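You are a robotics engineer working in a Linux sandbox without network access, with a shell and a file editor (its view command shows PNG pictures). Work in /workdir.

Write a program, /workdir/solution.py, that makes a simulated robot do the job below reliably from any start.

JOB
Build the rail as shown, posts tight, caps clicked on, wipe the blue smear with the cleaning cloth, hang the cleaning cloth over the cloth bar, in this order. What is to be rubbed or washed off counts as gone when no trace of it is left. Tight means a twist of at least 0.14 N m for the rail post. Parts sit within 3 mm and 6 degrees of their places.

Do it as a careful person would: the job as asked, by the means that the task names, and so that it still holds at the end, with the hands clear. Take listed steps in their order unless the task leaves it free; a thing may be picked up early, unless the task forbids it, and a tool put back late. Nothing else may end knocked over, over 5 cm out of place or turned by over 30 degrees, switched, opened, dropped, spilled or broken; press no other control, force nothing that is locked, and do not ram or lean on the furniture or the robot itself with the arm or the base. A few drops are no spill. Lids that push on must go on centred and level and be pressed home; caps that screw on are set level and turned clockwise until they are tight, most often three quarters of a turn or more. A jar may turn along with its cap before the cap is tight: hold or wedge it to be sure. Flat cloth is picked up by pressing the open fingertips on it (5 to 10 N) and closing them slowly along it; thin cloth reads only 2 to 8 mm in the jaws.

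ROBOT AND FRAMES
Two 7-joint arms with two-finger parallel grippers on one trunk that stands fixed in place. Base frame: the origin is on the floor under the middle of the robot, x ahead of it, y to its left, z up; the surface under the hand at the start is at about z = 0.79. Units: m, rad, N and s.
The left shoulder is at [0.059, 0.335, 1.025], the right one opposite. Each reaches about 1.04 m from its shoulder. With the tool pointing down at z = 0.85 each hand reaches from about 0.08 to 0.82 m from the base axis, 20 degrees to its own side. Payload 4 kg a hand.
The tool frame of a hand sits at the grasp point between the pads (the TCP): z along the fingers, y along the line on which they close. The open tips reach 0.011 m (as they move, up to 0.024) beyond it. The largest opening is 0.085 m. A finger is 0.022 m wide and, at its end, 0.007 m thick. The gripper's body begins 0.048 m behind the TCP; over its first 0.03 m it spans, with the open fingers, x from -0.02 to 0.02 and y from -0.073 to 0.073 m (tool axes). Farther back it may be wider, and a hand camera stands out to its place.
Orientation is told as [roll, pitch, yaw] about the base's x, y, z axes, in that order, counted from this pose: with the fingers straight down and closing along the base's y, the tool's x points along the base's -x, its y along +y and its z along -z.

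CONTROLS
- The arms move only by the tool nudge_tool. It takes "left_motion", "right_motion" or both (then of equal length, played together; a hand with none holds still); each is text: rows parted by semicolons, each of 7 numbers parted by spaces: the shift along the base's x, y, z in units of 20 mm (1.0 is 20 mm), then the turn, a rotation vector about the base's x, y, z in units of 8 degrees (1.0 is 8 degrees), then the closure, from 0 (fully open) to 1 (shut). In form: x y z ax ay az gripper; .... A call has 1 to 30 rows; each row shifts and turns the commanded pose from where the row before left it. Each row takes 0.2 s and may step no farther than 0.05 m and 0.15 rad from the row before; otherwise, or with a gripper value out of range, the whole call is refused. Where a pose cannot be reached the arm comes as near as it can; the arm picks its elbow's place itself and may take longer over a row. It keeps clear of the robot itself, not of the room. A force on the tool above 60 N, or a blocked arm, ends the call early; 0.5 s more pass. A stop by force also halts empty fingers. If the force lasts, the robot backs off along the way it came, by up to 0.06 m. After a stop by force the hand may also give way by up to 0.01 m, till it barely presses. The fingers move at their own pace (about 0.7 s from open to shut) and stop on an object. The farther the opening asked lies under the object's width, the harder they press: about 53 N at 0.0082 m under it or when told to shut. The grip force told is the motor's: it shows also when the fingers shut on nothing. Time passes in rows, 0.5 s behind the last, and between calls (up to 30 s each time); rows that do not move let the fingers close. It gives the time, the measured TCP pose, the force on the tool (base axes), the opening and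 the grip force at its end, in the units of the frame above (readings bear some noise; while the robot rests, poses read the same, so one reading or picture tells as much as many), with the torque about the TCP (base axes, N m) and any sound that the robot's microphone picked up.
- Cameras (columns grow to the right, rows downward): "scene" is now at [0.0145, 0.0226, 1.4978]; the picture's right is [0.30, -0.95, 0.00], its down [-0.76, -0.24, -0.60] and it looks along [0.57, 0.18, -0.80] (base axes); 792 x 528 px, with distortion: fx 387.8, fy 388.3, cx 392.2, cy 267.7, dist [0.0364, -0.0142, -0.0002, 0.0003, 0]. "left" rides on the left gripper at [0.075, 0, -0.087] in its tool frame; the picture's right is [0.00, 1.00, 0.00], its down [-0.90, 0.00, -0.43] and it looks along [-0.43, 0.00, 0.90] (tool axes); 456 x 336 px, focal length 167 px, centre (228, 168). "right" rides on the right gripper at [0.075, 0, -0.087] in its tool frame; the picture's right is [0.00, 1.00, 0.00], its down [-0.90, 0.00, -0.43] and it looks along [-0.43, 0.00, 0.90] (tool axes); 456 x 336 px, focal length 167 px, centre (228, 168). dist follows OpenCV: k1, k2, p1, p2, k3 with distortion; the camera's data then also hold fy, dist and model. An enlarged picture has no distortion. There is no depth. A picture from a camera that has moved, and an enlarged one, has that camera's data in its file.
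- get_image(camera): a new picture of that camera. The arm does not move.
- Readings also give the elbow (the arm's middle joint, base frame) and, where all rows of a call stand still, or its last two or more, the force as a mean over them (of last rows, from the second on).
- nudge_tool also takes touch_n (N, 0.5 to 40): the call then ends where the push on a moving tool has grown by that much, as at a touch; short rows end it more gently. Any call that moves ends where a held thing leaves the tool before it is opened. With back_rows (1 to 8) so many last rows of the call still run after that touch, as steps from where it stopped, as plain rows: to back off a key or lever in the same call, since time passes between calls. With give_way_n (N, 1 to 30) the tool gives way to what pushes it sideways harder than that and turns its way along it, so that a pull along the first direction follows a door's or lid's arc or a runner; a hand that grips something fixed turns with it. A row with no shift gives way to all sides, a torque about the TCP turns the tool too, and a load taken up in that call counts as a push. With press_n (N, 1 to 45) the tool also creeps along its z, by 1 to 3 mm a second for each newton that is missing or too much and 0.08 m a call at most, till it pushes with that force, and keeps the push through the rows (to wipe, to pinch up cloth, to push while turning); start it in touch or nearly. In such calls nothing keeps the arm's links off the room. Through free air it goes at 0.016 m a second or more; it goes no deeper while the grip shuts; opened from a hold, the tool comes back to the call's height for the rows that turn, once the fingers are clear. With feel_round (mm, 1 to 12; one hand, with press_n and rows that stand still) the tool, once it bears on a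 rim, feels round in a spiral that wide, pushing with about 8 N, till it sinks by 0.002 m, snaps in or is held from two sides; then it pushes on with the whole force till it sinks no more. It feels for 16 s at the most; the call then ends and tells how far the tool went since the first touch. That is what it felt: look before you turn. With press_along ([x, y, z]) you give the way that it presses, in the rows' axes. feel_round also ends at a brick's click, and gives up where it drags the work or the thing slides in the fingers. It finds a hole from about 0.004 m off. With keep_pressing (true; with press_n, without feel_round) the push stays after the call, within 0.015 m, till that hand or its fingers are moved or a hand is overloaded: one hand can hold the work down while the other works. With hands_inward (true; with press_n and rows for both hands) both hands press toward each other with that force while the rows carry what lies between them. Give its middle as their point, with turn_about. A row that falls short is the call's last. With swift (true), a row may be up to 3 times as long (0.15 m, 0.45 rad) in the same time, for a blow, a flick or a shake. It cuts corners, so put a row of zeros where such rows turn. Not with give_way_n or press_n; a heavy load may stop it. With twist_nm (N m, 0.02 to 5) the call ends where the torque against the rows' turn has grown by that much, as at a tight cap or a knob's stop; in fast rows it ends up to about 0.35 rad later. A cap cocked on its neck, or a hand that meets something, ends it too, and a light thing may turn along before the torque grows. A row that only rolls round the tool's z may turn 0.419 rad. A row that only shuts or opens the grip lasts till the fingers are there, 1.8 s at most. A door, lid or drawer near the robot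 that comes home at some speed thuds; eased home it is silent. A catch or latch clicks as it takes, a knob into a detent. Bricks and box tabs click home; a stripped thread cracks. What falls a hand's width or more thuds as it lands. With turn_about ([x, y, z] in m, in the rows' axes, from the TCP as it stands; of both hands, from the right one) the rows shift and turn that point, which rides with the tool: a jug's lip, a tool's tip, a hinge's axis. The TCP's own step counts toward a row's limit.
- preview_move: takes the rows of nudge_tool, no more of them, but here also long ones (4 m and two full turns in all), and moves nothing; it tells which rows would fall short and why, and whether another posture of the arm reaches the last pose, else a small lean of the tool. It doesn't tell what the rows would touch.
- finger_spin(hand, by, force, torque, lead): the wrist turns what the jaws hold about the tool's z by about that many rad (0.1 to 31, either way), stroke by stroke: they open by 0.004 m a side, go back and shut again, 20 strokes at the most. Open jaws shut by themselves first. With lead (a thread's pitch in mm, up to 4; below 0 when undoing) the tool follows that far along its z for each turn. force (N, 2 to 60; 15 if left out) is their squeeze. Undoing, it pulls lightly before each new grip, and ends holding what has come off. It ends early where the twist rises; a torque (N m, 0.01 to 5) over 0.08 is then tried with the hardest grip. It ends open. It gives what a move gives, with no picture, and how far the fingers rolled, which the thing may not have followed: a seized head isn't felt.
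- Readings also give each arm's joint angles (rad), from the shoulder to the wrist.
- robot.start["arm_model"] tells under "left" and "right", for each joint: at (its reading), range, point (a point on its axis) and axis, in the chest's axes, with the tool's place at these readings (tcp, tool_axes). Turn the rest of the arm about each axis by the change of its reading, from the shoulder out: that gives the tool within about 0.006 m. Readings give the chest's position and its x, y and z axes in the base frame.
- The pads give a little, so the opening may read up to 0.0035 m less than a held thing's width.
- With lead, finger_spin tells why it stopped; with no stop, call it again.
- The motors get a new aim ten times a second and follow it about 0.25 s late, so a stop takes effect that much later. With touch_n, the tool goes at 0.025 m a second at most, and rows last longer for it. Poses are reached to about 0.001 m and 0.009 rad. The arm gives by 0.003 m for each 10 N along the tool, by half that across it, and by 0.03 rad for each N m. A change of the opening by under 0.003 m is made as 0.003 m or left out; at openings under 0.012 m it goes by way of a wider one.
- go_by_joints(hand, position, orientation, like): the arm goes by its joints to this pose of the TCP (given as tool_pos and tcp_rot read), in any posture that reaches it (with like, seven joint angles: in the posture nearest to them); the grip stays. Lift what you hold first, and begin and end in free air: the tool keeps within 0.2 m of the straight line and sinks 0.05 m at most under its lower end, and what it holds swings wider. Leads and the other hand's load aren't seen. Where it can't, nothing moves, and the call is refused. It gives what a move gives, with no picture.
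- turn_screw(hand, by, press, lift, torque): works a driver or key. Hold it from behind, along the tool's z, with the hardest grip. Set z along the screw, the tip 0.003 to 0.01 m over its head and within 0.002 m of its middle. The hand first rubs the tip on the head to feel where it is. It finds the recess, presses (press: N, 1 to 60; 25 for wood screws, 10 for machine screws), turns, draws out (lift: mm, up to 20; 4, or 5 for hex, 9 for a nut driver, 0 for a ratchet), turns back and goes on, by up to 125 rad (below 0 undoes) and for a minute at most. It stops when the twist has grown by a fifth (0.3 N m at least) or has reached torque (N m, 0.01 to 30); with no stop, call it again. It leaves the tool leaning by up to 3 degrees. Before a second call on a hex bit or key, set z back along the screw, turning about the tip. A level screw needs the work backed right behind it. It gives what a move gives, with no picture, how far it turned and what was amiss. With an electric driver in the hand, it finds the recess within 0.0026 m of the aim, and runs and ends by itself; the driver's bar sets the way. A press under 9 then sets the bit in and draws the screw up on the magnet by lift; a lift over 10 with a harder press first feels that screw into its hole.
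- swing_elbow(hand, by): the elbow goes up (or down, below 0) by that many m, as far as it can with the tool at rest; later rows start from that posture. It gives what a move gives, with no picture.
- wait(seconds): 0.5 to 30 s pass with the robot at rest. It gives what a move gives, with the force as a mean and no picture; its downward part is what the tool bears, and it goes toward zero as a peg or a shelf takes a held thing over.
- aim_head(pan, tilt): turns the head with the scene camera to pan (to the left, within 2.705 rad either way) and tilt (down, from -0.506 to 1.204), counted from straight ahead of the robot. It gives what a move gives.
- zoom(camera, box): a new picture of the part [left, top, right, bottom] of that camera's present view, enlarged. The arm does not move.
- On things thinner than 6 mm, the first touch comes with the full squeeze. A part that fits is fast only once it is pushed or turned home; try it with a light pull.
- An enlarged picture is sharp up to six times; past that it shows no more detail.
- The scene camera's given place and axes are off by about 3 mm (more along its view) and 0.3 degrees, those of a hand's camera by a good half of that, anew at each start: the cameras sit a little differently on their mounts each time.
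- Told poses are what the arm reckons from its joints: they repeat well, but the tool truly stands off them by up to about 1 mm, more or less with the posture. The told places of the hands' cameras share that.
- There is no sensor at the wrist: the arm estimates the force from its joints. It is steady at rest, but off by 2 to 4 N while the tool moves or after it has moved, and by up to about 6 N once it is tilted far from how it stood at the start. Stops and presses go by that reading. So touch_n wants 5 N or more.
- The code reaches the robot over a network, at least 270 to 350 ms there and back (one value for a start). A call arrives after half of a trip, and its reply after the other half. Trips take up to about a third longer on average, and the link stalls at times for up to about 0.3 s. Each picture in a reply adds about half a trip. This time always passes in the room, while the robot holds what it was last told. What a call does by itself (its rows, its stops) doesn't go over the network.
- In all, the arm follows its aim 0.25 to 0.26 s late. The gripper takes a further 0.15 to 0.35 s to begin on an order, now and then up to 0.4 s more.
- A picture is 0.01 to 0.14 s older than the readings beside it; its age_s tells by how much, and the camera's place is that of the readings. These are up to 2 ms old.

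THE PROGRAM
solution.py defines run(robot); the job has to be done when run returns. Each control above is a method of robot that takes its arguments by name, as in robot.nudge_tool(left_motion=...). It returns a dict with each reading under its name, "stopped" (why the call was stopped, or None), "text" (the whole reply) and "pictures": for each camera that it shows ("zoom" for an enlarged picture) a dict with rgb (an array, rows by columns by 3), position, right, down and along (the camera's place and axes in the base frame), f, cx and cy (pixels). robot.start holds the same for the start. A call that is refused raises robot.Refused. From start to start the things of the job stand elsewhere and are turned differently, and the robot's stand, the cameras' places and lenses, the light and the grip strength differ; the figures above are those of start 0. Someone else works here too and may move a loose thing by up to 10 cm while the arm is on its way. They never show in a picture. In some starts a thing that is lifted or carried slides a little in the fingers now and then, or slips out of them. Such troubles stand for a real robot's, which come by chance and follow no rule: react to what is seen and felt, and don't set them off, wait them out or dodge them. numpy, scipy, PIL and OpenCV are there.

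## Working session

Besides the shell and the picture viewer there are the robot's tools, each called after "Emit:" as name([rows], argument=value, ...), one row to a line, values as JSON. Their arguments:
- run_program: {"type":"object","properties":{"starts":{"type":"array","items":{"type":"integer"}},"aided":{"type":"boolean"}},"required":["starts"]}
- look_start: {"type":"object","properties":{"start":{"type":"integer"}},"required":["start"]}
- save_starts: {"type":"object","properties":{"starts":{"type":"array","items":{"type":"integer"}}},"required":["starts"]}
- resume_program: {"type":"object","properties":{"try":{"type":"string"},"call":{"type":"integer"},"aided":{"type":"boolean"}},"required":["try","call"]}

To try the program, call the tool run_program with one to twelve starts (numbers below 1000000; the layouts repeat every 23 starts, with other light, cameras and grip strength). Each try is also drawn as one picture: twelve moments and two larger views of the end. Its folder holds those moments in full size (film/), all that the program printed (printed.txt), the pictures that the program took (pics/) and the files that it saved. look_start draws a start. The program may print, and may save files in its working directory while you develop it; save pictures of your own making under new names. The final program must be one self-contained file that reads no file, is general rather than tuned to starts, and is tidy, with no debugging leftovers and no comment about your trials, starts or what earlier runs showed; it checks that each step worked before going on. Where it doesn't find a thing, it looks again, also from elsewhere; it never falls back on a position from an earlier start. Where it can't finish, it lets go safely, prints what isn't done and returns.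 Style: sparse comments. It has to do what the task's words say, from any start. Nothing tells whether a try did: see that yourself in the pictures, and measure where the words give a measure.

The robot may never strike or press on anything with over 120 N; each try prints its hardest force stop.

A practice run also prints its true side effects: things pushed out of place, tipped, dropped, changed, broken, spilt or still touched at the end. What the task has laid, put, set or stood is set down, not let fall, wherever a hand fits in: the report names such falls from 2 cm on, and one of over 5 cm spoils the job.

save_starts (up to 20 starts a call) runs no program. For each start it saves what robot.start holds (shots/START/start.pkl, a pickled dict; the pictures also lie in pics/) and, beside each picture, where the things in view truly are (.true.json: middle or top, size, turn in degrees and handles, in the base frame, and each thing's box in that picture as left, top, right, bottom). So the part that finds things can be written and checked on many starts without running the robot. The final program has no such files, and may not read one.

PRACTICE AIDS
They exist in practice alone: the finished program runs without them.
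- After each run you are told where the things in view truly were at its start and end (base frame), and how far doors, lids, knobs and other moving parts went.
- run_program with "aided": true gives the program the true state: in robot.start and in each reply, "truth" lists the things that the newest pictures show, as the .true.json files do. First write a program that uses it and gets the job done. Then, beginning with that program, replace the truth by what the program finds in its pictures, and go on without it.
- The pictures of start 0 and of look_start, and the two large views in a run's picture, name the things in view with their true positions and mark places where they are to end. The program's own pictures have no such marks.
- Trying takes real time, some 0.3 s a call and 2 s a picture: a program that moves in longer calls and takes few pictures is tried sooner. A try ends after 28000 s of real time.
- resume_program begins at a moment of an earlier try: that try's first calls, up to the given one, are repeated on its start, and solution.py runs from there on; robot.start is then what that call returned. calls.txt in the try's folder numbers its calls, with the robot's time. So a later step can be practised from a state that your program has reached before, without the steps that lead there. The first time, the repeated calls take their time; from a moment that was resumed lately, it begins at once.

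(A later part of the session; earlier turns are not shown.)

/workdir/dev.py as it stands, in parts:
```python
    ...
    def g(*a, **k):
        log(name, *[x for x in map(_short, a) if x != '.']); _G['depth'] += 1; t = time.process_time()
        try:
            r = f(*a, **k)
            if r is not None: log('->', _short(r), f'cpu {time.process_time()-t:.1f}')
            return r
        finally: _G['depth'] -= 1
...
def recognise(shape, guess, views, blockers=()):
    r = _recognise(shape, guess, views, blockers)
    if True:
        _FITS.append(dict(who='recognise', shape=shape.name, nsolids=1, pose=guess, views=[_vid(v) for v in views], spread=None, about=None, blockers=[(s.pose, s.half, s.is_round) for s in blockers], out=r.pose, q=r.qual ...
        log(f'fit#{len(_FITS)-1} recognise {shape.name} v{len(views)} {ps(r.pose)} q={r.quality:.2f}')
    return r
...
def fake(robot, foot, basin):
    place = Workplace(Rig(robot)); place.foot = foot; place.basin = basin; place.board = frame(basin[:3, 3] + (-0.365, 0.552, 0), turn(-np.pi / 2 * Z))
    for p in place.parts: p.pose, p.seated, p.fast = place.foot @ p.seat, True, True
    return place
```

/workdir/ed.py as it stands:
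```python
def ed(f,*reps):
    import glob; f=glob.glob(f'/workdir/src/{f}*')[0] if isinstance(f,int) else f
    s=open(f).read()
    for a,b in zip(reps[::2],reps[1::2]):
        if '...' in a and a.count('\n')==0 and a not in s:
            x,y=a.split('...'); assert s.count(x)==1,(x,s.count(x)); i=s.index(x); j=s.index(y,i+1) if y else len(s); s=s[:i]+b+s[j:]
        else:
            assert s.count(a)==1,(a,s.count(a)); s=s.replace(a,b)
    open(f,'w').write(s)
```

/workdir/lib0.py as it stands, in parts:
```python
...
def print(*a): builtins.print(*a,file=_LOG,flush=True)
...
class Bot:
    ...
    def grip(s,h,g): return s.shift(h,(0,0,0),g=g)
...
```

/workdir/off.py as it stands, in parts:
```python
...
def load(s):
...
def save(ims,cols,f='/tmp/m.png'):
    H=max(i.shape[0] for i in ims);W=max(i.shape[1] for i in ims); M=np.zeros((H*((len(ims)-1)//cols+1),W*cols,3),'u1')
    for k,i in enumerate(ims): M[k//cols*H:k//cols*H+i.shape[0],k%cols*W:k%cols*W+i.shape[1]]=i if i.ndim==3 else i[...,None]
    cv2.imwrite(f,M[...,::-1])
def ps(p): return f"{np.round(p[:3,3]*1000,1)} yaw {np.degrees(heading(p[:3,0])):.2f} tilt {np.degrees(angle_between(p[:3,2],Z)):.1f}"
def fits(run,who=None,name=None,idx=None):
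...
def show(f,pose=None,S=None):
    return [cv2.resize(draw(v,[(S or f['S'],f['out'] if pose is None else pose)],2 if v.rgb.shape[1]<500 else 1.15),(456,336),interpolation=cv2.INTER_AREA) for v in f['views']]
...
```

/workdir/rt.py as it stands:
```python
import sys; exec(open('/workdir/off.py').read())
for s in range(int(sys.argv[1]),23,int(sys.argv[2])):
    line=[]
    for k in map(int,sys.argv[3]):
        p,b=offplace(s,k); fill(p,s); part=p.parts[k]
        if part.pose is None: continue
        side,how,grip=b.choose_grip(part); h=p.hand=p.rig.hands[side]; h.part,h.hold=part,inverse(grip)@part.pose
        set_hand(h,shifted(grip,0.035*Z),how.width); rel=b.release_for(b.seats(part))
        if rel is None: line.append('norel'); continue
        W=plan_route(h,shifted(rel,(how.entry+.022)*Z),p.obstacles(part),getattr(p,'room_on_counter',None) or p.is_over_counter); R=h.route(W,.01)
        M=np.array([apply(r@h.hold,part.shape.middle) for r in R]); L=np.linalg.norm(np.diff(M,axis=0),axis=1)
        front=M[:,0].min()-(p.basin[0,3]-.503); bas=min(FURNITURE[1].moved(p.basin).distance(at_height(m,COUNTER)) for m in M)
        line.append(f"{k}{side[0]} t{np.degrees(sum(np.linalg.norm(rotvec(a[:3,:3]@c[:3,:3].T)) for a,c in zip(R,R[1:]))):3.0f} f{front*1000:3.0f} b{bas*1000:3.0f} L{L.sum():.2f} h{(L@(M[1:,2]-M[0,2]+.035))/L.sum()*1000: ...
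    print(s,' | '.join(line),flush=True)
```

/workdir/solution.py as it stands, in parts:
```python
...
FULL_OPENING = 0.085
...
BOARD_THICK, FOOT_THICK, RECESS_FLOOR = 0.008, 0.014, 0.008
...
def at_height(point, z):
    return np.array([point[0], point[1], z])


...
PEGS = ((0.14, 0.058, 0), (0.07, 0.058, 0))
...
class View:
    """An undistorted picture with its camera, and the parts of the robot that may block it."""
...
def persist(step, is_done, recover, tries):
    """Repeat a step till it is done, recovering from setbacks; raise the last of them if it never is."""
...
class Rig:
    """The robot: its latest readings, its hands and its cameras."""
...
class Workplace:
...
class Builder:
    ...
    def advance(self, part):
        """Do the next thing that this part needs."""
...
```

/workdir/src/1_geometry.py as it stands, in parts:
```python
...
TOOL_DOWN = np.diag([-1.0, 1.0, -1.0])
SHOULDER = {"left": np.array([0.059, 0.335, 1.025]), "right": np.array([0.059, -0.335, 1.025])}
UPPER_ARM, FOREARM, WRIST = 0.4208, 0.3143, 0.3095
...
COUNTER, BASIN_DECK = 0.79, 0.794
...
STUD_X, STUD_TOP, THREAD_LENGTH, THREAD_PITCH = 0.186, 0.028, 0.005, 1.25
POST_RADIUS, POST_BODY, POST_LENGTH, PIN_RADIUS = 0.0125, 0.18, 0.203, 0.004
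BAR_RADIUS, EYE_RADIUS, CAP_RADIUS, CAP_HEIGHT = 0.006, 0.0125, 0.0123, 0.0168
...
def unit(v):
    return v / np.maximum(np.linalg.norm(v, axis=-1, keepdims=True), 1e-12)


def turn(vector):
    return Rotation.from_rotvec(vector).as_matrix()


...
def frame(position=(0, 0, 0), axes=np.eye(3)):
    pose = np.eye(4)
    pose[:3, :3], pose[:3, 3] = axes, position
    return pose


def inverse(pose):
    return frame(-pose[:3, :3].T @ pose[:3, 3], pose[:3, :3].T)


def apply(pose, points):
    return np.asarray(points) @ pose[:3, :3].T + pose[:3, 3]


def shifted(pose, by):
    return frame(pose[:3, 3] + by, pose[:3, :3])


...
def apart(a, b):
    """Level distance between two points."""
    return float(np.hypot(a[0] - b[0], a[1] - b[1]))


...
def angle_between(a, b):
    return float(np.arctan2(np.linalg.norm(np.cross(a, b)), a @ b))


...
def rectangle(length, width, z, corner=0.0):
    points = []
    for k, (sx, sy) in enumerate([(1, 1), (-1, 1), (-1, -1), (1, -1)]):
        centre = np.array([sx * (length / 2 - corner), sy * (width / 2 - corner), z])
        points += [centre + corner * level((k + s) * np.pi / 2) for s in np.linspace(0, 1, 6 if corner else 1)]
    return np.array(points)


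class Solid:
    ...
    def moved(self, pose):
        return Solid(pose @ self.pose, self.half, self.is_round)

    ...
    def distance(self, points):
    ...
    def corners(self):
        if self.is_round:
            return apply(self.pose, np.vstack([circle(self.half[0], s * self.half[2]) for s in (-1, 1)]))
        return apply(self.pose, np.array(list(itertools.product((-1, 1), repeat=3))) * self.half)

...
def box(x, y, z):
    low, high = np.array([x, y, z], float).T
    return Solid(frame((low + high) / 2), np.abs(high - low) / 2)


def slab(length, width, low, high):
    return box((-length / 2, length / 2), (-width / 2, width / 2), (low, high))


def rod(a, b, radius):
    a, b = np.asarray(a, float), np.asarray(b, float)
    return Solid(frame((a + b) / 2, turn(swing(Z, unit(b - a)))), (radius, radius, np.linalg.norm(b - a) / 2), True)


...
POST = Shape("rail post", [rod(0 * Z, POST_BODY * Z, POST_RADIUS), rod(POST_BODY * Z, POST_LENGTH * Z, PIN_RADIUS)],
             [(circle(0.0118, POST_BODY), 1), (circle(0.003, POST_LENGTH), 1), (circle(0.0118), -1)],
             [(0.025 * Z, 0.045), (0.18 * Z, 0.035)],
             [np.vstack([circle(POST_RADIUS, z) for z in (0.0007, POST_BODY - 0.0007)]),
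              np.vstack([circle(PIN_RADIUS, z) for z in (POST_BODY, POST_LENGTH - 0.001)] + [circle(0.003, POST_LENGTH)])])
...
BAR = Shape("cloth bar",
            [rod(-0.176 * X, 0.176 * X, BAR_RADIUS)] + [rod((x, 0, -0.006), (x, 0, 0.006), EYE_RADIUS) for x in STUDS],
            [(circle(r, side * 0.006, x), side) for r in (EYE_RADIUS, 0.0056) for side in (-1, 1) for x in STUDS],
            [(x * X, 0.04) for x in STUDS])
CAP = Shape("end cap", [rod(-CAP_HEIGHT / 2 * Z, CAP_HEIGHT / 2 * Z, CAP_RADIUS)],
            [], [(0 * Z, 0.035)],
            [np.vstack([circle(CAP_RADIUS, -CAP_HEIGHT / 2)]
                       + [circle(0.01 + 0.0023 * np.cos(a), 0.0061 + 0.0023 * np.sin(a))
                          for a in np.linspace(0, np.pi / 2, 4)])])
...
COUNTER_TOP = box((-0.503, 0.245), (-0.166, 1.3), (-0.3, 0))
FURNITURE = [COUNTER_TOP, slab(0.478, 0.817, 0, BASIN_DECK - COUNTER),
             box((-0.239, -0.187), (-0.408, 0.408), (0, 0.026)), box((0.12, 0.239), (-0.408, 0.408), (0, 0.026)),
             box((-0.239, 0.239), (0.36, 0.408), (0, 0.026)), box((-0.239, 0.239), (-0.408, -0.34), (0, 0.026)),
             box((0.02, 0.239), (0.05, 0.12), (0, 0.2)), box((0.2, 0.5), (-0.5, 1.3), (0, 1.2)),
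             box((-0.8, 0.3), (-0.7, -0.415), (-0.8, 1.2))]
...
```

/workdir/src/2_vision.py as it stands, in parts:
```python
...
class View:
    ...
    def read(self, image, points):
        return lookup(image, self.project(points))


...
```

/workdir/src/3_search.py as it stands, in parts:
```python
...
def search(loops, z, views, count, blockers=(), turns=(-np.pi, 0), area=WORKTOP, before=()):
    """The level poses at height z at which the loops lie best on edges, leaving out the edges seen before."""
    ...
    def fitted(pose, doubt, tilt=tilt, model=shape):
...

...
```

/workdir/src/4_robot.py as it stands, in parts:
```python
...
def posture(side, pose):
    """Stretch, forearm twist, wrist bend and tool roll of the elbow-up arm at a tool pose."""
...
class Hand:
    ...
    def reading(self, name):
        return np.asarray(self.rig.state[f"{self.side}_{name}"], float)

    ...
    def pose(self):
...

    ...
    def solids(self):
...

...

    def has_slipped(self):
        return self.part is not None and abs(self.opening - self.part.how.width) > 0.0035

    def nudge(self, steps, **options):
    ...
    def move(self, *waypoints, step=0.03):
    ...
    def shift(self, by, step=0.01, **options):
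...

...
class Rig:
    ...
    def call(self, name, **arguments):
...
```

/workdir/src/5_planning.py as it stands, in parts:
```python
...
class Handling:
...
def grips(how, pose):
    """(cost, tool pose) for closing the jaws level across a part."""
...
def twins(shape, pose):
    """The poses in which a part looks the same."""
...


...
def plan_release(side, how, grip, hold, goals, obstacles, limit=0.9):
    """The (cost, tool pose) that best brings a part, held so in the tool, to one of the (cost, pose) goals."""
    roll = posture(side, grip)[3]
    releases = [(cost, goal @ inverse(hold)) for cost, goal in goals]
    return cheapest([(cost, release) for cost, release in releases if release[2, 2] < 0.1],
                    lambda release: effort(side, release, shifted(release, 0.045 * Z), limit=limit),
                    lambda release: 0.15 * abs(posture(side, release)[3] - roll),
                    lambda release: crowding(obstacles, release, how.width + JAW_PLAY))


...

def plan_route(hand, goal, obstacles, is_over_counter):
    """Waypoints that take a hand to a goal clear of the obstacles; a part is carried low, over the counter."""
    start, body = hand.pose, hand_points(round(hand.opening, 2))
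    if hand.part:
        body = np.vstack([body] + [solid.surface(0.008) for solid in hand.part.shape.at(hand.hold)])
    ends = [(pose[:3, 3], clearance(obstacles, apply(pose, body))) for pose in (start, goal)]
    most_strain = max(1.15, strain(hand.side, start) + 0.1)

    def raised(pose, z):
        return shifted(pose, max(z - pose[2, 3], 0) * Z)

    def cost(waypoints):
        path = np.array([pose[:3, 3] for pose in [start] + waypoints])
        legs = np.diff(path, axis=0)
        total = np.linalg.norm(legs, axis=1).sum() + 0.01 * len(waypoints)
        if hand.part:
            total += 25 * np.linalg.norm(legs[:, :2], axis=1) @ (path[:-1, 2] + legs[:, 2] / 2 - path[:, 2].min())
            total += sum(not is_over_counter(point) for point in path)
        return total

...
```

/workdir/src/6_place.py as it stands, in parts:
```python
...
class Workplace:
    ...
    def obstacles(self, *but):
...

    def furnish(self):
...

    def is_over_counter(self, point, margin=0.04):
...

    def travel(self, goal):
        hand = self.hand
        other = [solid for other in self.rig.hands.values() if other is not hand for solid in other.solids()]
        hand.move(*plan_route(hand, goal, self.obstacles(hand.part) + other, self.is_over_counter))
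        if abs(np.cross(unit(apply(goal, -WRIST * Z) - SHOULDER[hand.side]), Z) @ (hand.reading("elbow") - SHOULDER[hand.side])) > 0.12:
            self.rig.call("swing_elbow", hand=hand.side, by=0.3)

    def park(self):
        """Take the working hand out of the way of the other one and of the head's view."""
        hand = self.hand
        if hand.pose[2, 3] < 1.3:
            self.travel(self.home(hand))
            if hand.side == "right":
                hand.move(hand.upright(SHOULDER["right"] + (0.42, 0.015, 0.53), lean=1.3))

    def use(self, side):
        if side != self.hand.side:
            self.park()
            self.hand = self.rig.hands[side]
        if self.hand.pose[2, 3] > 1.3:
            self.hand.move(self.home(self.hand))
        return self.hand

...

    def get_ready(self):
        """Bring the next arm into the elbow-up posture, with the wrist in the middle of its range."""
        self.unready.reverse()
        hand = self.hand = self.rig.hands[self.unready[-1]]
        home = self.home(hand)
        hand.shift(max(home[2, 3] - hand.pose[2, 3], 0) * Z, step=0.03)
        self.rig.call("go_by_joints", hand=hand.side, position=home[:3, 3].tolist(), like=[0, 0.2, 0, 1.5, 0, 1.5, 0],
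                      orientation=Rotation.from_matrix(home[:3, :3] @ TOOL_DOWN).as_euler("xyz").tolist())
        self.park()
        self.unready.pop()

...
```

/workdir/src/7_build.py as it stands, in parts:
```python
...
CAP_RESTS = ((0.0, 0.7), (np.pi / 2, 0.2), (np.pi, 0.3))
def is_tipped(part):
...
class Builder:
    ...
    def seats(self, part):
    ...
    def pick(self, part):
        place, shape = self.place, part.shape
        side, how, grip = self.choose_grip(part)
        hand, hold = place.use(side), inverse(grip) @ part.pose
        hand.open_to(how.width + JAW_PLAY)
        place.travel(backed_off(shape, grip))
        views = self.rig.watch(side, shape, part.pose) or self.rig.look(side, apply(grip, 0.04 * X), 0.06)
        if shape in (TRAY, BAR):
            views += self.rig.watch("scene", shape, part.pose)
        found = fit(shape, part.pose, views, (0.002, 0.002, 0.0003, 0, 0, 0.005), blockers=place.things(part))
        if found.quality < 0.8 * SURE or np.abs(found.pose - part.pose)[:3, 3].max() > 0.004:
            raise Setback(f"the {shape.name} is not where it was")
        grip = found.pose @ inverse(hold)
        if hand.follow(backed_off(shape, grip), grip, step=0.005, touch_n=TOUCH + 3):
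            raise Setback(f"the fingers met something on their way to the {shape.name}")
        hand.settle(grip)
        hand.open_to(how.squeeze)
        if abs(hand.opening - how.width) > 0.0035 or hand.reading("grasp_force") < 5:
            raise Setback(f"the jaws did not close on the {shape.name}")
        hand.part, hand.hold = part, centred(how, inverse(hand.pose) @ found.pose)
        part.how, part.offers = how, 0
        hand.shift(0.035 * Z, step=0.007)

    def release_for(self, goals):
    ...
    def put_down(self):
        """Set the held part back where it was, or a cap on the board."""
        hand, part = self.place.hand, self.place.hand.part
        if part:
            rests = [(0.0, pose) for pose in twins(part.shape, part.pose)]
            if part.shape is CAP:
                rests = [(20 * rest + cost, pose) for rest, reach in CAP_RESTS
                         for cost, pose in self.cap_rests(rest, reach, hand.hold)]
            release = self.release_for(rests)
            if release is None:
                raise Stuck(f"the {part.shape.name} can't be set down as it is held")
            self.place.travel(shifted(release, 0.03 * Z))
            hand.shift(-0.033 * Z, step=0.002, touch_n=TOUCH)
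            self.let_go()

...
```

```bash
cd /workdir && python3 - <<'E'
from ed import ed
ed(5,'''    roll = posture(side, grip)[3]
    releases''','''    roll, sweep = posture(side, grip)[3], how.shape.corners[:, 0].max()
    releases''',
'''                    lambda release: 0.15 * abs(posture(side, release)[3] - roll),
''','''                    lambda release: 0.15 * abs(posture(side, release)[3] - roll),
                    lambda release: 5 * sweep * angle_between(release[:3, 1], grip[:3, 1]),
''',
'def plan_route(hand, goal, obstacles, is_over_counter):','def plan_route(hand, goal, obstacles, room_on_counter):',
'a part is carried low, over the counter."""','a part is carried low and well over the counter."""',
'    def cost(waypoints):...    def blocked','''    def cost(waypoints):
        path = np.array([pose[:3, 3] for pose in [start] + waypoints])
        points = np.linspace(path[:-1], path[1:], 9)
        risk = 25 * (points[..., 2] - path[:, 2].min() + 0.03) * np.clip(5 - 50 * room_on_counter(points), 1, 8)
        weight = 1 + risk.mean(0) * bool(hand.part)
        return np.linalg.norm(np.diff(path, axis=0), axis=1) @ weight + 0.01 * len(waypoints)

''')
ed(6,'    def is_over_counter(self...    def set_foot','''    def room_on_counter(self, points):
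        """How far points lie from where things would fall off the counter or into the basin."""
        top, basin = (s.moved(self.basin) for s in FURNITURE[:2])
        below = points * (1, 1, 0)
        return np.minimum(-top.distance(below + top.pose[2, 3] * Z), 0.03 + basin.distance(below + COUNTER * Z))

''','self.is_over_counter))','self.room_on_counter))')
E
grep -n "is_over_counter" src/*.py
```

```text
src/6_place.py:130:        rough = [guess for guess in rough if self.is_over_counter(guess[:3, 3], 0.02)
src/6_place.py:229:                 if self.is_over_counter(apply(pose, shape.middle), -0.012)
```

```bash
cd /workdir && python3 - <<'E'
from ed import ed
ed(1,'COUNTER_TOP = box((-0.503, 0.245), (-0.166, 1.3), (-0.3, 0))\n','COUNTER_TOP, BOWL = box((-0.503, 0.245), (-0.166, 1.3), (-0.3, 0)), slab(0.42, 0.76, -0.3, 0)\n')
ed(6,'        top, basin = (s.moved(self.basin)...    def set_foot','''        below = apply(inverse(self.basin), points) * (1, 1, 0) - 0.15 * Z
        return np.minimum(-COUNTER_TOP.distance(below), BOWL.distance(below))

''','self.is_over_counter(guess[:3, 3], 0.02)','self.room_on_counter(guess[:3, 3]) > 0.035','self.is_over_counter(apply(pose, shape.middle), -0.012)','self.room_on_counter(apply(pose, shape.middle)) > -0.012')
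E
sed -i "s/getattr(p,'room_on_counter',None) or p.is_over_counter/p.room_on_counter/" rt.py
time (python3 rt.py 0 2 01234 > /tmp/r0.txt & python3 rt.py 1 2 01234 > /tmp/r1.txt; wait); sort -n /tmp/r0.txt /tmp/r1.txt
```

```text
0 0l t  8 f 76 b 94 L0.57 h 52 | 1l t 52 f196 b 64 L0.50 h 39 | 2l t 22 f144 b 81 L0.21 h 39 | 3l t  8 f 72 b 94 L0.67 h193 | 4l t 67 f196 b 45 L0.74 h179
1 0l t  3 f 67 b120 L0.58 h 52 | 1l t 57 f157 b 71 L0.53 h 36 | 2l t 27 f131 b 89 L0.23 h 39 | 3l t  3 f 34 b120 L0.77 h 85 | 4l t210 f157 b 22 L0.90 h155
2 0l t  4 f 76 b105 L0.59 h 52 | 1l t 19 f146 b 64 L0.53 h 37 | 2l t 34 f172 b 73 L0.23 h 39 | 3l t  4 f 72 b105 L0.70 h 90 | 4l t 41 f146 b  0 L1.01 h 90
3 0l t 17 f102 b122 L0.52 h 52 | 1l t 75 f199 b 51 L0.50 h 38 | 2l t 28 f 81 b 83 L0.25 h 39 | 3l t 17 f 80 b 44 L0.70 h 90 | 4r t 26 f203 b 13 L0.60 h171
4 0l t  3 f 94 b117 L0.53 h 52 | 1l t 48 f137 b 64 L0.52 h 36 | 2l t 33 f157 b 78 L0.21 h 39 | 3l t  3 f 69 b117 L0.68 h 92 | 4l t 63 f 27 b127 L1.02 h 78
5 0l t  7 f 76 b115 L0.59 h 52 | 1l t 85 f171 b 64 L0.53 h 37 | 2l t 23 f126 b 84 L0.24 h 39 | 3l t  7 f 72 b115 L0.69 h193 | 4l t100 f172 b 10 L0.86 h102
6 0l t 22 f 94 b136 L0.55 h 52 | 1l t 52 f 58 b 64 L0.56 h 36 | 2l t 22 f198 b 65 L0.25 h 39 | 3l t 22 f 72 b136 L0.70 h 93 | 4l t 99 f 58 b142 L0.90 h152
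7 0l t 12 f 76 b109 L0.58 h 52 | 1l t 57 f116 b 64 L0.53 h 36 | 2l t 27 f194 b 66 L0.22 h 39 | 3l t 12 f 72 b109 L0.68 h 78 | 4l t 78 f 31 b148 L0.69 h160
8 0l t  9 f 94 b121 L0.52 h 52 | 1l t 54 f114 b 64 L0.50 h 39 | 2l t 24 f172 b 74 L0.20 h 39 | 3l t  9 f 72 b121 L0.70 h 77 | 4l t 21 f 68 b136 L0.65 h173
9 0l t  4 f 94 b133 L0.53 h 52 | 1l t 49 f118 b 64 L0.53 h 36 | 2l t 34 f144 b 81 L0.22 h 39 | 3l t  4 f 53 b133 L0.69 h 91 | 4l t126 f 67 b146 L0.98 h175
10 0l t  2 f 83 b138 L0.54 h 52 | 1l t  2 f123 b 73 L0.54 h 36 | 2l t 32 f129 b 90 L0.23 h 39 | 3l t  2 f 61 b 77 L0.72 h195 | 4l t208 f123 b 45 L0.79 h154
11 0l t 12 f 45 b112 L0.56 h 52 | 1l t 12 f185 b 77 L0.51 h 39 | 2l t 33 f117 b 98 L0.23 h 39 | 3l t 12 f 59 b112 L0.68 h194 | 4l t195 f187 b 43 L0.83 h152
12 0l t  7 f 70 b 87 L0.58 h 52 | 1l t 22 f164 b 63 L0.51 h 39 | 2l t 22 f190 b 69 L0.21 h 39 | 3l t  7 f 66 b 87 L0.71 h 76 | 4l t 11 f152 b 52 L0.68 h199
13 0l t 14 f 97 b136 L0.54 h 52 | 1l t 44 f 80 b 64 L0.55 h 36 | 2l t 29 f176 b 70 L0.23 h 39 | 3l t 14 f 68 b136 L0.73 h 75 | 4l t 75 f 80 b 32 L0.71 h197
14 0l t 13 f 83 b139 L0.55 h 52 | 1l t 28 f 86 b 73 L0.55 h 37 | 2l t 28 f164 b 82 L0.24 h 39 | 3l t 13 f 61 b139 L0.57 h150 | 4l t226 f 86 b148 L0.97 h180
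15 0l t 24 f 89 b132 L0.54 h 52 | 1l t 69 f 59 b 67 L0.54 h 36 | 2l t 39 f196 b 59 L0.23 h 39 | 3l t 24 f 67 b132 L0.68 h 94 | 4l t 83 f 59 b133 L0.77 h141
16 0l t 15 f 57 b123 L0.57 h 52 | 1l t 45 f 96 b 81 L0.51 h 39 | 2l t 15 f182 b 78 L0.21 h 39 | 3l t 15 f 53 b123 L0.66 h 79 | 4l t 16 f 92 b 62 L0.67 h172
17 0l t  8 f 83 b109 L0.52 h 52 | 1l t 52 f187 b 70 L0.50 h 38 | 2l t 22 f123 b 93 L0.22 h 39 | 3l t  8 f 61 b109 L0.66 h193 | 4l t 65 f187 b 43 L0.92 h153
18 0l t  1 f 94 b118 L0.53 h 52 | 1l t 59 f149 b 64 L0.51 h 38 | 2l t 29 f143 b 81 L0.22 h 39 | 3l t  1 f 72 b118 L0.71 h155 | 4l t213 f149 b 39 L0.90 h180
19 0l t  8 f 65 b103 L0.59 h 52 | 1l t 53 f142 b 71 L0.53 h 39 | 2l t 23 f180 b 76 L0.23 h 39 | 3l t  8 f 61 b103 L0.69 h 91 | 4l t 69 f114 b119 L0.90 h205
20 0l t  3 f 76 b 95 L0.60 h 52 | 1l t 42 f179 b 64 L0.54 h 36 | 2l t 27 f159 b 76 L0.23 h 39 | 3l t  3 f 59 b 95 L0.78 h 85 | 4l t 96 f179 b  7 L0.87 h102
21 0l t  9 f 93 b116 L0.52 h 52 | 1l t 51 f180 b 63 L0.50 h 38 | 2l t 36 f116 b 89 L0.22 h 39 | 3l t  9 f 71 b116 L0.65 h193 | 4l t  5 f180 b 47 L0.81 h175
22 0l t  3 f 85 b120 L0.53 h 52 | 1l t 48 f141 b 68 L0.53 h 36 | 2l t 18 f147 b 84 L0.22 h 39 | 3l t  3 f 63 b120 L0.69 h 91 | 4l t 46 f141 b 18 L0.90 h176
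real	1m11.434s
user	2m15.865s
sys	0m0.091s
```

```bash
cd /workdir && python3 - <<'E'
from ed import ed
ed(3,'    if shape is POST:\n        streaks = [np.array([(0, y, 0), (POST_BODY, y, 0)]) for y in np.linspace(-POST_RADIUS, POST_RADIUS, 7)]\n        fallen = search(streaks, rest + 0.016, views, 3, blockers, before=before)\n',
'    if shape is POST:\n        fallen = search(streaks(0, POST_BODY, POST_RADIUS), rest + 0.016, views, 3, blockers, before=before)\n',
'        cradled, lying = (search(...    return search([rect','''        cradled = search(eyes + [rectangle(0.352, 2 * BAR_RADIUS, 0)], rest + 0.016, views, 3, blockers)
        fallen = search(streaks(-STUD_X, STUD_X, BAR_RADIUS), rest + 0.008, views, 3, blockers, before=before)
        return [pose for pair in zip(cradled, fallen) for pose in pair]
''','def guesses(','''def streaks(start, end, radius):
    """The lines that light and shade draw along a lying rod."""
    return [np.array([(start, y, 0), (end, y, 0)]) for y in np.linspace(-radius, radius, 7)]


def guesses(''')
E
cat > /tmp/a.py <<'E'
exec(open('/workdir/off.py').read())
for run in ['024_start13','021_start13','022_start8','024_start0','024_start2','024_start5','024_start7']:
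    F=list(fits(run,['candidates'],['cloth bar'],range(560)))
    R=[f for f in fits(run,['recognise'],['cloth bar']) if f['q']>.27]
    for f in F[1:4]:
        t=next(r for r in R if r['i']>f['i'])
        G=guesses(BAR,f['views'],f['blockers'],F[0]['views'][:2])
        print(run,f['i'],ps(t['out']),'q%.2f'%t['q'],[(k,np.round(apply(inverse(t['out']),g[:3,3])*1000).tolist()) for k,g in enumerate(G) if apart(g[:3,3],t['out'][:3,3])<.06 and abs(g[:3,0]@t['out'][:3,0])>.99])
E
python3 /tmp/a.py
```

```text
024_start13 330 [331.9 250.2 809.8] yaw -97.54 tilt 3.8 q0.28 [(1, [2.0, 4.0, -4.0])]
024_start13 416 [331.9 250.2 809.8] yaw -97.54 tilt 3.8 q0.28 [(1, [4.0, 4.0, -4.0])]
024_start13 481 [331.9 250.2 809.8] yaw -97.54 tilt 3.8 q0.28 [(1, [18.0, 4.0, -3.0])]
021_start13 45 [330.7 410.6 814.9] yaw -91.02 tilt 3.7 q0.80 [(0, [-1.0, 1.0, -1.0])]
022_start8 45 [331.2 333.5 814.8] yaw -90.38 tilt 0.2 q0.75 [(0, [0.0, 0.0, -1.0]), (3, [-2.0, 9.0, -9.0])]
024_start0 49 [330.7 511.1 814.5] yaw -89.76 tilt 0.4 q0.82 [(0, [-0.0, 1.0, -1.0])]
024_start2 50 [336.3 149.2 809. ] yaw -91.29 tilt 3.6 q0.73 [(0, [2.0, -5.0, 5.0]), (1, [-1.0, 4.0, -3.0])]
024_start5 56 [434.4 339.7 804.5] yaw -89.51 tilt 0.2 q0.72 [(0, [4.0, -3.0, 9.0]), (1, [10.0, 3.0, 1.0])]
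024_start7 49 [413.3 108.3 807.8] yaw -100.04 tilt 3.2 q0.73 [(0, [-1.0, -4.0, 6.0]), (1, [8.0, -6.0, -1.0]), (3, [-49.0, -4.0, -4.0])]
```

```bash
cd /workdir && python3 - <<'E'
from ed import ed
ed(3,'        fits.append(fitted(max(fits, key=lambda found: found.support).pose, 0.007))\n',
'''        for doubt, rolls in ((0.009, (0, 0.8, 1.6, 2.4) if shape is BAR else (0,)), (0.004, (0,))):
            pose = max(fits, key=lambda found: found.quality + found.support).pose
            fits += [fitted(pose @ frame(axes=turn(roll * X)), doubt) for roll in rolls]
''')
E
cat > /tmp/a.py <<'E'
exec(open('/workdir/off.py').read())
ims=[]
for f in fits('024_start13',['recognise'],None,[609,653]):
  for d in (0,.012,-.018):
    t=time.time(); r=recognise(BAR,f['pose']@frame(d*X),f['views'],f['blockers']); print(ps(f['pose']),'->',ps(r.pose),r.quality,r.support,time.time()-t)
  ims+=show(f,r.pose)
save(ims[:6],3)
for run in ('022_start19','024_start1'):
  for f in fits(run,['recognise'],['rail post']):
    if f['pose'][2,2]<.5 and f['q']>.2:
        r=recognise(POST,f['pose'],f['views'],f['blockers']); print(run,f['i'],'%.2f'%f['q'],ps(r.pose),r.pose[:3,2],'%.2f'%r.quality)
E
python3 /tmp/a.py | head -24
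```

```text
[327.5 241.5 801. ] yaw -96.87 tilt 0.0 -> [332.3 249.8 812.4] yaw -97.54 tilt 89.9 0.6836278371914861 0.7328842878341675 4.864648103713989
[327.5 241.5 801. ] yaw -96.87 tilt 0.0 -> [332.3 249.8 812.4] yaw -97.54 tilt 89.9 0.6851145964488701 0.7327654957771301 4.779139995574951
[327.5 241.5 801. ] yaw -96.87 tilt 0.0 -> [332.3 249.8 812.4] yaw -97.54 tilt 89.8 0.684369085786746 0.7330479621887207 4.777596712112427
[327.5 249.5 801. ] yaw -96.87 tilt 0.0 -> [333.  250.  812.5] yaw -97.61 tilt 89.6 0.5419431186048023 0.6506291031837463 4.185993194580078
[327.5 249.5 801. ] yaw -96.87 tilt 0.0 -> [333.  250.  812.5] yaw -97.61 tilt 89.8 0.5433227945242501 0.6512525677680969 4.215984106063843
[327.5 249.5 801. ] yaw -96.87 tilt 0.0 -> [333.  250.  812.5] yaw -97.61 tilt 89.8 0.5433638859800674 0.6510523557662964 4.128661155700684
022_start19 37 0.30 [571.  139.1 794.7] yaw 88.69 tilt 89.8 [-0.0004  1.      0.0043] 0.32
022_start19 39 0.24 [ 526.6 -222.9  802.1] yaw -59.58 tilt 90.3 [-0.9946  0.1039 -0.0046] 0.29
022_start19 41 0.30 [349.  209.8 796.1] yaw 166.51 tilt 90.2 [ 0.9969 -0.078  -0.0038] 0.29
022_start19 42 0.20 [748.5 246.8 799.8] yaw -0.77 tilt 91.9 [-0.9994  0.0134 -0.0326] 0.22
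022_start19 43 0.27 [ 526.5 -223.1  802. ] yaw -9.61 tilt 90.3 [-0.9944  0.1053 -0.0055] 0.24
022_start19 45 0.23 [588.8 516.3 819.1] yaw 97.41 tilt 89.8 [-0.1389  0.9903  0.0043] 0.22
022_start19 49 0.28 [404.  188.8 800.9] yaw -99.06 tilt 88.5 [-0.0969 -0.9949  0.0269] 0.26
022_start19 50 0.26 [249.4 582.8 786.5] yaw -90.11 tilt 90.5 [-0.0012  1.     -0.0089] 0.23
022_start19 51 0.22 [248.1 764.9 796. ] yaw -88.81 tilt 89.8 [ 0.0008 -1.      0.004 ] 0.18
022_start19 54 0.28 [546.6 130.4 815.7] yaw -89.91 tilt 90.6 [ 0.0096  0.9999 -0.0111] 0.30
022_start19 55 0.23 [587.7 524.6 819.9] yaw -74.52 tilt 90.4 [-0.1403  0.9901 -0.0075] 0.24
022_start19 57 0.26 [528.  195.6 795.9] yaw 164.58 tilt 89.8 [-0.9969  0.0791  0.0031] 0.29
022_start19 58 0.25 [ 350.  -204.8  800.7] yaw 166.34 tilt 91.5 [ 0.9921 -0.1225 -0.0266] 0.27
022_start19 61 0.20 [289.5 193.  816.3] yaw 80.63 tilt 89.9 [0.0766 0.9971 0.0012] 0.18
022_start19 62 0.33 [329.4 371.4 812.8] yaw -94.55 tilt 89.9 [-0.0788 -0.9969  0.0022] 0.33
022_start19 65 0.28 [404.3 188.3 802.9] yaw -101.45 tilt 89.2 [-0.0991 -0.995   0.0143] 0.27
022_start19 66 0.30 [ 526.5 -222.5  802.4] yaw -6.93 tilt 90.2 [-0.9948  0.102  -0.0031] 0.32
022_start19 68 0.29 [586.  538.2 819.7] yaw 96.17 tilt 89.9 [-0.1433  0.9897  0.0018] 0.30
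```

View /tmp/m.png

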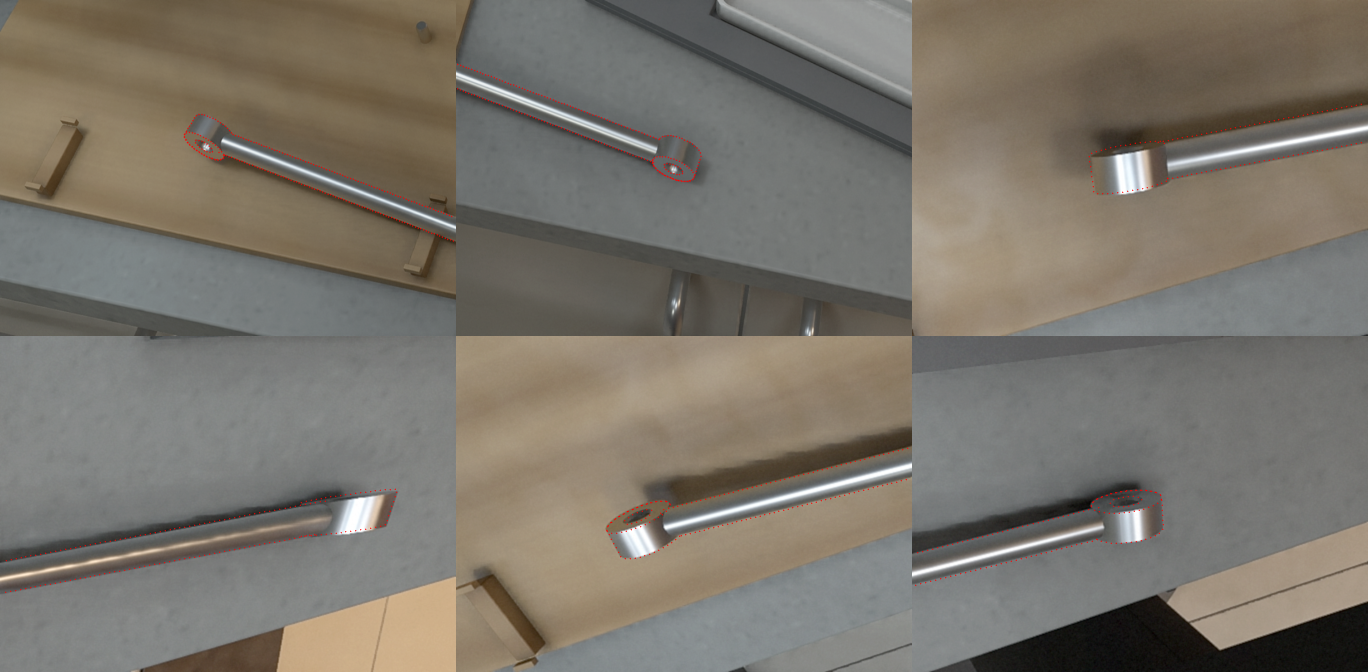

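```bash
cd /workdir && python3 - <<'E'
from ed import ed
ed(7,'    def choose_grip(self, part):...        on_its_side =','''    def ways_down(self, part):
        """Ways to set a part down, best first; each gives the (cost, pose) options for a hold."""
        if part.shape is CAP:
            return [partial(self.cap_rests, *rest) for rest in CAP_RESTS]
        poses = [part.pose]
        if part.shape is BAR and abs(part.pose[2, 2]) < 0.9:
            poses = [shifted(part.pose, 0.014 * Z) @ frame(axes=turn(roll * X)) for roll in (-0.8, -0.6, 0.6, 0.8)]
        return [lambda hold: [(3 - 3 * abs(pose[2, 2]), twin) for pose in poses for twin in twins(part.shape, pose)]]

    def choose_grip(self, part):
        """A grip that takes a part to its seat; failing that, one that leaves it handier or more nearly right side up."""
        aims = [] if is_tipped(part) else [lambda hold: self.seats(part)]
        aims += self.ways_down(part) if part.shape in (CAP, BAR) else []
''',
'''        """Set the held part back where it was, or a cap on the board."""...            if release is None:''','''        hand, part = self.place.hand, self.place.hand.part
        if part:
            release = self.release_for([(30 * rank + cost, pose) for rank, way in enumerate(self.ways_down(part))
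                                        for cost, pose in way(hand.hold)])
''')
ed(4,'''        return self.part is not None and abs(self.opening - self.part.how.width) > 0.0035
''','''        return self.part is not None and not self.grips(self.part.how.width)
''','''    def has_slipped(self):''','''    def grips(self, width):
        return abs(self.opening - width) < 0.0035 and self.reading("grasp_force") > 3

    def has_slipped(self):''')
ed(7,'if abs(hand.opening - how.width) > 0.0035 or hand.reading("grasp_force") < 5:','if not hand.grips(how.width):')
ed(6,'    def travel(self, goal):...    def park(self)','''    def unwind(self):
        """Bring the working arm home in the elbow-up posture, with its joints in the middle of their ranges."""
        hand, home = self.hand, self.home(self.hand)
        hand.shift(max(home[2, 3] - hand.pose[2, 3], 0) * Z, step=0.03)
        self.rig.call("go_by_joints", hand=hand.side, position=home[:3, 3].tolist(), like=[0, 0.2, 0, 1.5, 0, 1.5, 0],
                      orientation=Rotation.from_matrix(home[:3, :3] @ TOOL_DOWN).as_euler("xyz").tolist())

    def travel(self, goal):
        hand, shoulder = self.hand, SHOULDER[self.hand.side]
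        if abs(hand.reading("joint angles")[0]) > 1.7 and hand.pose[2, 3] > 1.07 and hand.reading("grasp_force") < 3:
            with suppress(Setback):
                self.unwind()
        other = [solid for other in self.rig.hands.values() if other is not hand for solid in other.solids()]
        hand.move(*plan_route(hand, goal, self.obstacles(hand.part) + other, self.room_on_counter))
        sideways = np.cross(unit(apply(goal, -WRIST * Z) - shoulder), Z)
        if abs(sideways @ (hand.reading("elbow") - shoulder)) > 0.12:
            self.rig.call("swing_elbow", hand=hand.side, by=0.3)

''','    def get_ready(self):...        self.park()\n        self.unready'.replace('\n','@'),'',) if False else None
s=open('src/6_place.py').read()
i=s.index('    def travel(self, goal):'); j=s.index('    def park(self)')
s=s[:i]+'''    def unwind(self):
        """Bring the working arm home in the elbow-up posture, with its joints in the middle of their ranges."""
        hand, home = self.hand, self.home(self.hand)
        hand.shift(max(home[2, 3] - hand.pose[2, 3], 0) * Z, step=0.03)
        self.rig.call("go_by_joints", hand=hand.side, position=home[:3, 3].tolist(), like=[0, 0.2, 0, 1.5, 0, 1.5, 0],
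                      orientation=Rotation.from_matrix(home[:3, :3] @ TOOL_DOWN).as_euler("xyz").tolist())

    def travel(self, goal):
        hand, shoulder = self.hand, SHOULDER[self.hand.side]
        if abs(hand.reading("joint angles")[0]) > 1.7 and hand.pose[2, 3] > 1.07 and hand.reading("grasp_force") < 3:
            with suppress(Setback):
                self.unwind()
        other = [solid for other in self.rig.hands.values() if other is not hand for solid in other.solids()]
        hand.move(*plan_route(hand, goal, self.obstacles(hand.part) + other, self.room_on_counter))
        sideways = np.cross(unit(apply(goal, -WRIST * Z) - shoulder), Z)
        if abs(sideways @ (hand.reading("elbow") - shoulder)) > 0.12:
            self.rig.call("swing_elbow", hand=hand.side, by=0.3)

'''+s[j:]
i=s.index('    def get_ready(self):'); j=s.index('        self.park()\n        self.unready.pop')
s=s[:i]+'''    def get_ready(self):
        self.unready.reverse()
        self.hand = self.rig.hands[self.unready[-1]]
        self.unwind()
'''+s[j:]
open('src/6_place.py','w').write(s)
E
grep -h "~ nudge" runs/02[124]_start*/log.txt | grep -o " w0.05[345][0-9] g[0-9.]*" | sort | uniq -c | sort -k3.2n | awk '{print $2,$3}' | head -20 | tr '\n' ';'
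cat > d_bar.py <<'E'
def dev_run(robot):
    place = fake(robot, frame((0.3865, -0.073, COUNTER), turn(np.radians(-105) * Z)), frame((0.761, -0.142, COUNTER)))
    place.board = frame((0.4027, 0.410, COUNTER), turn(np.radians(-90.8) * Z)); place.furnish()
    VS, FS = pickle.load(open('/workdir/runs/024_start13/fits.pkl', 'rb'))
E
grep -n "" runs/024_start13/calls.txt | sed -n '354,358p' | cut -c1-100
```

```text
w0.0539 g16.3;w0.0539 g16.7;w0.0539 g17.0;w0.0539 g17.1;w0.0539 g17.2;w0.0539 g17.5;w0.0539 g18.2;w0.0539 g18.3;w0.0539 g18.7;w0.0539 g18.9;w0.0539 g19.4;w0.0539 g19.7;w0.0539 g19.8;w0.0539 g19.9;w0.0539 g20.2;w0.0539 g20.4;w0.0539 g20.7;w0.0539 g21.0;w0.0540 g16.1;w0.0540 g17.3;354:354 743.5 s nudge_tool
355:355 745.4 s nudge_tool
356:356 749.7 s nudge_tool
357:357 750.1 s zoom
358:358 750.6 s zoom
```

```bash
cd /workdir && cat > mkres.py <<'E'
# mkres.py run nbuilt > d_res.py : a dev_run that goes on from a logged state
import sys; exec(open('/workdir/off.py').read())
run,built=sys.argv[1],int(sys.argv[2])
VS,FS=pickle.load(open(f'/workdir/runs/{run}/fits.pkl','rb'))
foot=[f for f in FS if f['shape']=='rail foot' and f['q']>.5][-1]['out']; board=[f for f in FS if f['shape']=='parts board' and f['who']=='survey'][-1]['out']
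c=[f for f in FS if f['who']=='candidates'][0]
print(f'''def dev_run(robot):
    place = Workplace(Rig(robot)); place.foot, place.board, place.basin = map(np.array, {[foot.tolist(),board.tolist(),c['basin'].tolist()]})
    place.furnish(); place.rig.corrections['scene'][:] = {c['views'][0][1].tolist()}; place.rig.corrections['left'][:] = {c['views'][-1][1].tolist()}
    for post, peg in zip(place.posts, PEGS): post.pose = place.board @ frame(at_height(peg, BOARD_THICK))
    for p in place.parts[:{built}]: p.pose, p.seated, p.fast = place.foot @ p.seat, True, True
    for h in place.rig.hands.values(): h.closure = 1 - h.opening / FULL_OPENING
    import base64
    for png, told, ff, c in {[(__import__('base64').b64encode(cv2.imencode('.jpg',cv2.imdecode(VS[n][0],1))[1]).decode(),VS[n][1].tolist(),VS[n][2].tolist(),VS[n][3].tolist()) for n,_ in c['views'][:2]]}:
        told = np.array(told); place.first_views.append(View(dict(rgb=cv2.imdecode(np.frombuffer(base64.b64decode(png), 'u1'), 1), position=told[:3,3], right=told[:3,0], down=told[:3,1], along=told[:3,2], f=ff[0], fy=ff[1], cx=c[0]+.5, cy=c[1]+.5), place.rig.corrections['scene'], []))
    b = Builder(place); part = place.parts[{built}]; part.pose = None
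    try: persist(lambda: b.advance(part), lambda: part.fast, b.recover, tries=12); print('fitted')
    except Setback as e: print('Stopped', e)
''')
E
rm d_bar.py; python3 mkres.py 024_start13 3 > d_res.py; ./mk dev.py d_res.py; ls -la solution.py
```

```text
1896 solution.py
-rw-r--r-- 1 agent agent 322494 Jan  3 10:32 solution.py
```

Emit:
resume_program(try="024_start13", call=355)

```text
start 13: the program ran to its end; ended at 845 s after 67 calls; force stops 0; side effects: none; picture: runs/025_start13/film.png
truly, at the start (base frame, m): rail foot middle [0.386, -0.073, 0.804], turned -105.0 degrees; cloth bar middle [0.333, 0.411, 0.814], turned -91.0 degrees; drip tray middle [0.397, 0.41, 0.807], turned -91.0 degrees; rail post middle [0.46, 0.339, 0.899], turned -91.0 degrees; end cap middle [0.49, 0.222, 0.806], turned -10.0 degrees; rail post middle [0.459, 0.269, 0.899], turned -91.0 degrees; end cap middle [0.391, 0.247, 0.806], turned -80.0 degrees; cleaning cloth middle [0.764, -0.401, 0.808], its own corners [[0.797, -0.413, 0.801], [0.784, -0.437, 0.812], [0.721, -0.425, 0.81], [0.714, -0.412, 0.798]], 15% lying open; blue smear middle [0.655, -0.385, 0.794], turned -90.0 degrees; parts board middle [0.403, 0.41, 0.801], turned -91.0 degrees
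truly, at the end (base frame, m): rail foot middle [0.387, -0.073, 0.804], turned -105.0 degrees; cloth bar middle [0.387, -0.072, 0.99], turned 75.0 degrees; drip tray middle [0.386, -0.072, 0.807], turned 75.0 degrees; rail post middle [0.434, 0.107, 0.906], turned 22.0 degrees; end cap middle [0.489, 0.222, 0.806], turned -10.0 degrees; rail post middle [0.339, -0.253, 0.906], turned -148.0 degrees; end cap middle [0.387, 0.245, 0.806], turned -75.0 degrees; cleaning cloth middle [0.764, -0.401, 0.808], its own corners [[0.797, -0.413, 0.801], [0.784, -0.437, 0.812], [0.721, -0.425, 0.81], [0.714, -0.412, 0.798]], 15% lying open; blue smear middle [0.655, -0.385, 0.794], turned -90.0 degrees; right mirror door middle [0.867, -0.27, 1.499], turned to 0.0 degrees (shut 0.0, open 105.0)
truly, parts that move: top drawer slides from 0 (shut) to 420 (open) mm: 0 at the start, 0 to 0 on the way, 0 at the end; middle drawer slides from 0 (shut) to 420 (open) mm: 0 at the start, 0 to 0 on the way, 0 at the end; right cupboard door turns from 0 (shut) to 100 (open) degrees: 0 at the start, 0 to 0 on the way, 0 at the end; flip plug turns from 0 (shut) to 90 (open) degrees: 90 at the start, 90 to 90 on the way, 90 at the end; left cupboard door turns from 0 (shut) to 100 (open) degrees: 0 at the start, 0 to 0 on the way, 0 at the end; right mirror door turns from 0 (shut) to 105 (open) degrees: 0 at the start, 0 to 0 on the way, 0 at the end
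fitted
```

```bash
cd /workdir && ./lg 025_start13 1 200 140 | grep -v "candidates\|-> \[" | head -60
```

```text
[3 745s] locate cloth bar
[4 751s]  ~ nudge l (403.0 410.7 1100.2 yaw 12.2 tilt 179.7) w0.0160 g0.0 
[8 751s]  fit#0 track_board parts board v4 (402.5 409.9 790.0 yaw -90.8 tilt 0.0) d=[-0.2 -0.3  0. ] q=0.67
[8 751s]  inspect cloth bar (501.5 99.5 814.0 yaw -50.7 tilt 0.0)
[11 760s]   ~ nudge l (501.2 338.4 1090.3 yaw 0.6 tilt 179.7) w0.0160 g0.1 
[14 764s]   ~ nudge l (461.5 30.8 1090.2 yaw 8.8 tilt 179.8) w0.0160 g0.0  (x1)
[16 764s]   fit#2 recognise cloth bar v6 (494.0 94.5 824.7 yaw -54.9 tilt 6.3) q=0.21
[16 764s]   -> False
[16 764s]  inspect cloth bar (335.9 247.9 806.0 yaw -98.7 tilt 0.0)
[19 773s]   ~ nudge l (455.8 40.0 1091.0 yaw 55.1 tilt 179.8) w0.0160 g0.1 
[21 778s]   ~ nudge l (255.1 386.2 1089.0 yaw 14.7 tilt 179.7) w0.0160 g0.0  (x1)
[23 778s]   fit#3 recognise cloth bar v5 (332.7 249.8 811.5 yaw -97.6 tilt 89.9) q=0.61
[23 778s]   -> True
[23 778s] pick cloth bar
[23 778s]  plan_grip left cloth bar w0.012 (332.7 249.8 811.5 yaw -97.6 tilt 89.9)
[23 778s]   -> (332.7 249.8 823.5 yaw -97.6 tilt 180.0)
[24 785s]  ~ nudge l (255.6 385.8 1089.0 yaw 14.8 tilt 179.6) w0.0279 g0.0 
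[25 790s]  ~ nudge l (332.4 249.7 872.4 yaw -97.9 tilt 179.5) w0.0279 g0.1  (x1)
[28 790s]  fit#4 pick cloth bar v3 (332.7 250.0 811.5 yaw -97.6 tilt 89.9) d=[-0.   0.2  0.1] q=0.70
[29 794s]  ~ nudge l (332.5 250.4 823.5 yaw -97.4 tilt 179.7) w0.0279 g0.0 {'touch_n': 9.0}
[34 801s]  ~ nudge l (332.6 249.9 858.9 yaw -97.4 tilt 179.7) w0.0116 g54.1  (x5)
[34 801s] insert cloth bar (374.4 -69.2 990.1 yaw 78.2 tilt 90.4)
[35 809s]  ~ nudge l (333.2 28.3 1038.2 yaw 91.7 tilt 108.4) w0.0116 g54.8 
[36 813s]  ~ nudge l (375.4 -68.5 1035.2 yaw 78.1 tilt 90.3) w0.0116 g54.8  (x1)
[37 813s]  fit#5 measured rail foot v0 (386.3 -72.2 790.0 yaw -104.9 tilt 0.0) d=[0. 0. 0.] q=0.00
[39 813s]  fit#6 measured rail foot v2 (386.5 -72.2 790.0 yaw -104.9 tilt 0.0) d=[ 0.2 -0.   0. ] q=0.54
[43 813s]  fit_camera [[rail foot (386.5 -72.2 790.0 yaw -104.9 tilt 0.0)]] [. . . .] [0.001 0.001 0.001 0.002 0.002 0.002]
[44 819s]  ~ nudge l (374.7 -70.2 1017.6 yaw 78.4 tilt 90.8) w0.0116 g55.1 
[45 819s]  fit#7 measured rail foot v0 (386.5 -72.2 790.0 yaw -104.9 tilt 0.0) d=[0. 0. 0.] q=0.00
[47 819s]  fit#8 measured rail foot v2 (386.9 -72.3 790.0 yaw -105.1 tilt 0.0) d=[ 0.4 -0.1  0. ] q=0.57
[51 819s]  fit_camera [[rail foot (386.9 -72.3 790.0 yaw -105.1 tilt 0.0)]] [. . . .] [0.001 0.001 0.001 0.002 0.002 0.002]
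[52 824s]  ~ nudge l (375.8 -69.6 1019.0 yaw 77.9 tilt 91.3) w0.0116 g54.3 
[56 828s]  ~ nudge l (375.2 -69.6 1018.0 yaw 78.0 tilt 91.3) w0.0116 g54.5  (x4)
[57 835s]  ~ nudge l (375.2 -69.7 990.2 yaw 78.2 tilt 90.6) w0.0116 g54.5 {'touch_n': 6.0}
[58 837s]  ~ nudge l (375.2 -69.7 990.2 yaw 78.2 tilt 90.5) w0.0116 g54.4 {'touch_n': 6.0}
[58 837s]  ! stopped in row 5 (left hand): the force on the tool changed by as much as was asked
[59 837s]  fit#9 measured rail foot v0 (386.9 -72.3 790.0 yaw -105.1 tilt 0.0) d=[0. 0. 0.] q=0.00
[61 837s]  fit#10 measured rail foot v2 (386.8 -72.3 790.0 yaw -105.0 tilt 0.0) d=[-0.2  0.   0. ] q=0.58
[65 837s]  fit_camera [[rail foot (386.8 -72.3 790.0 yaw -105.0 tilt 0.0)]] [. . . .] [0.001 0.001 0.001 0.002 0.002 0.002]
[65 837s]  let_go
[66 843s]   ~ nudge l (375.2 -69.8 990.3 yaw 78.2 tilt 91.0) w0.0283 g0.1 
[67 845s]   ~ nudge l (326.3 -59.7 991.1 yaw 78.1 tilt 91.0) w0.0283 g0.0  (x1)
[67 845s] FINISHED
```

```bash
cd /workdir && ./mk dev.py
```

```text
1883 solution.py
```

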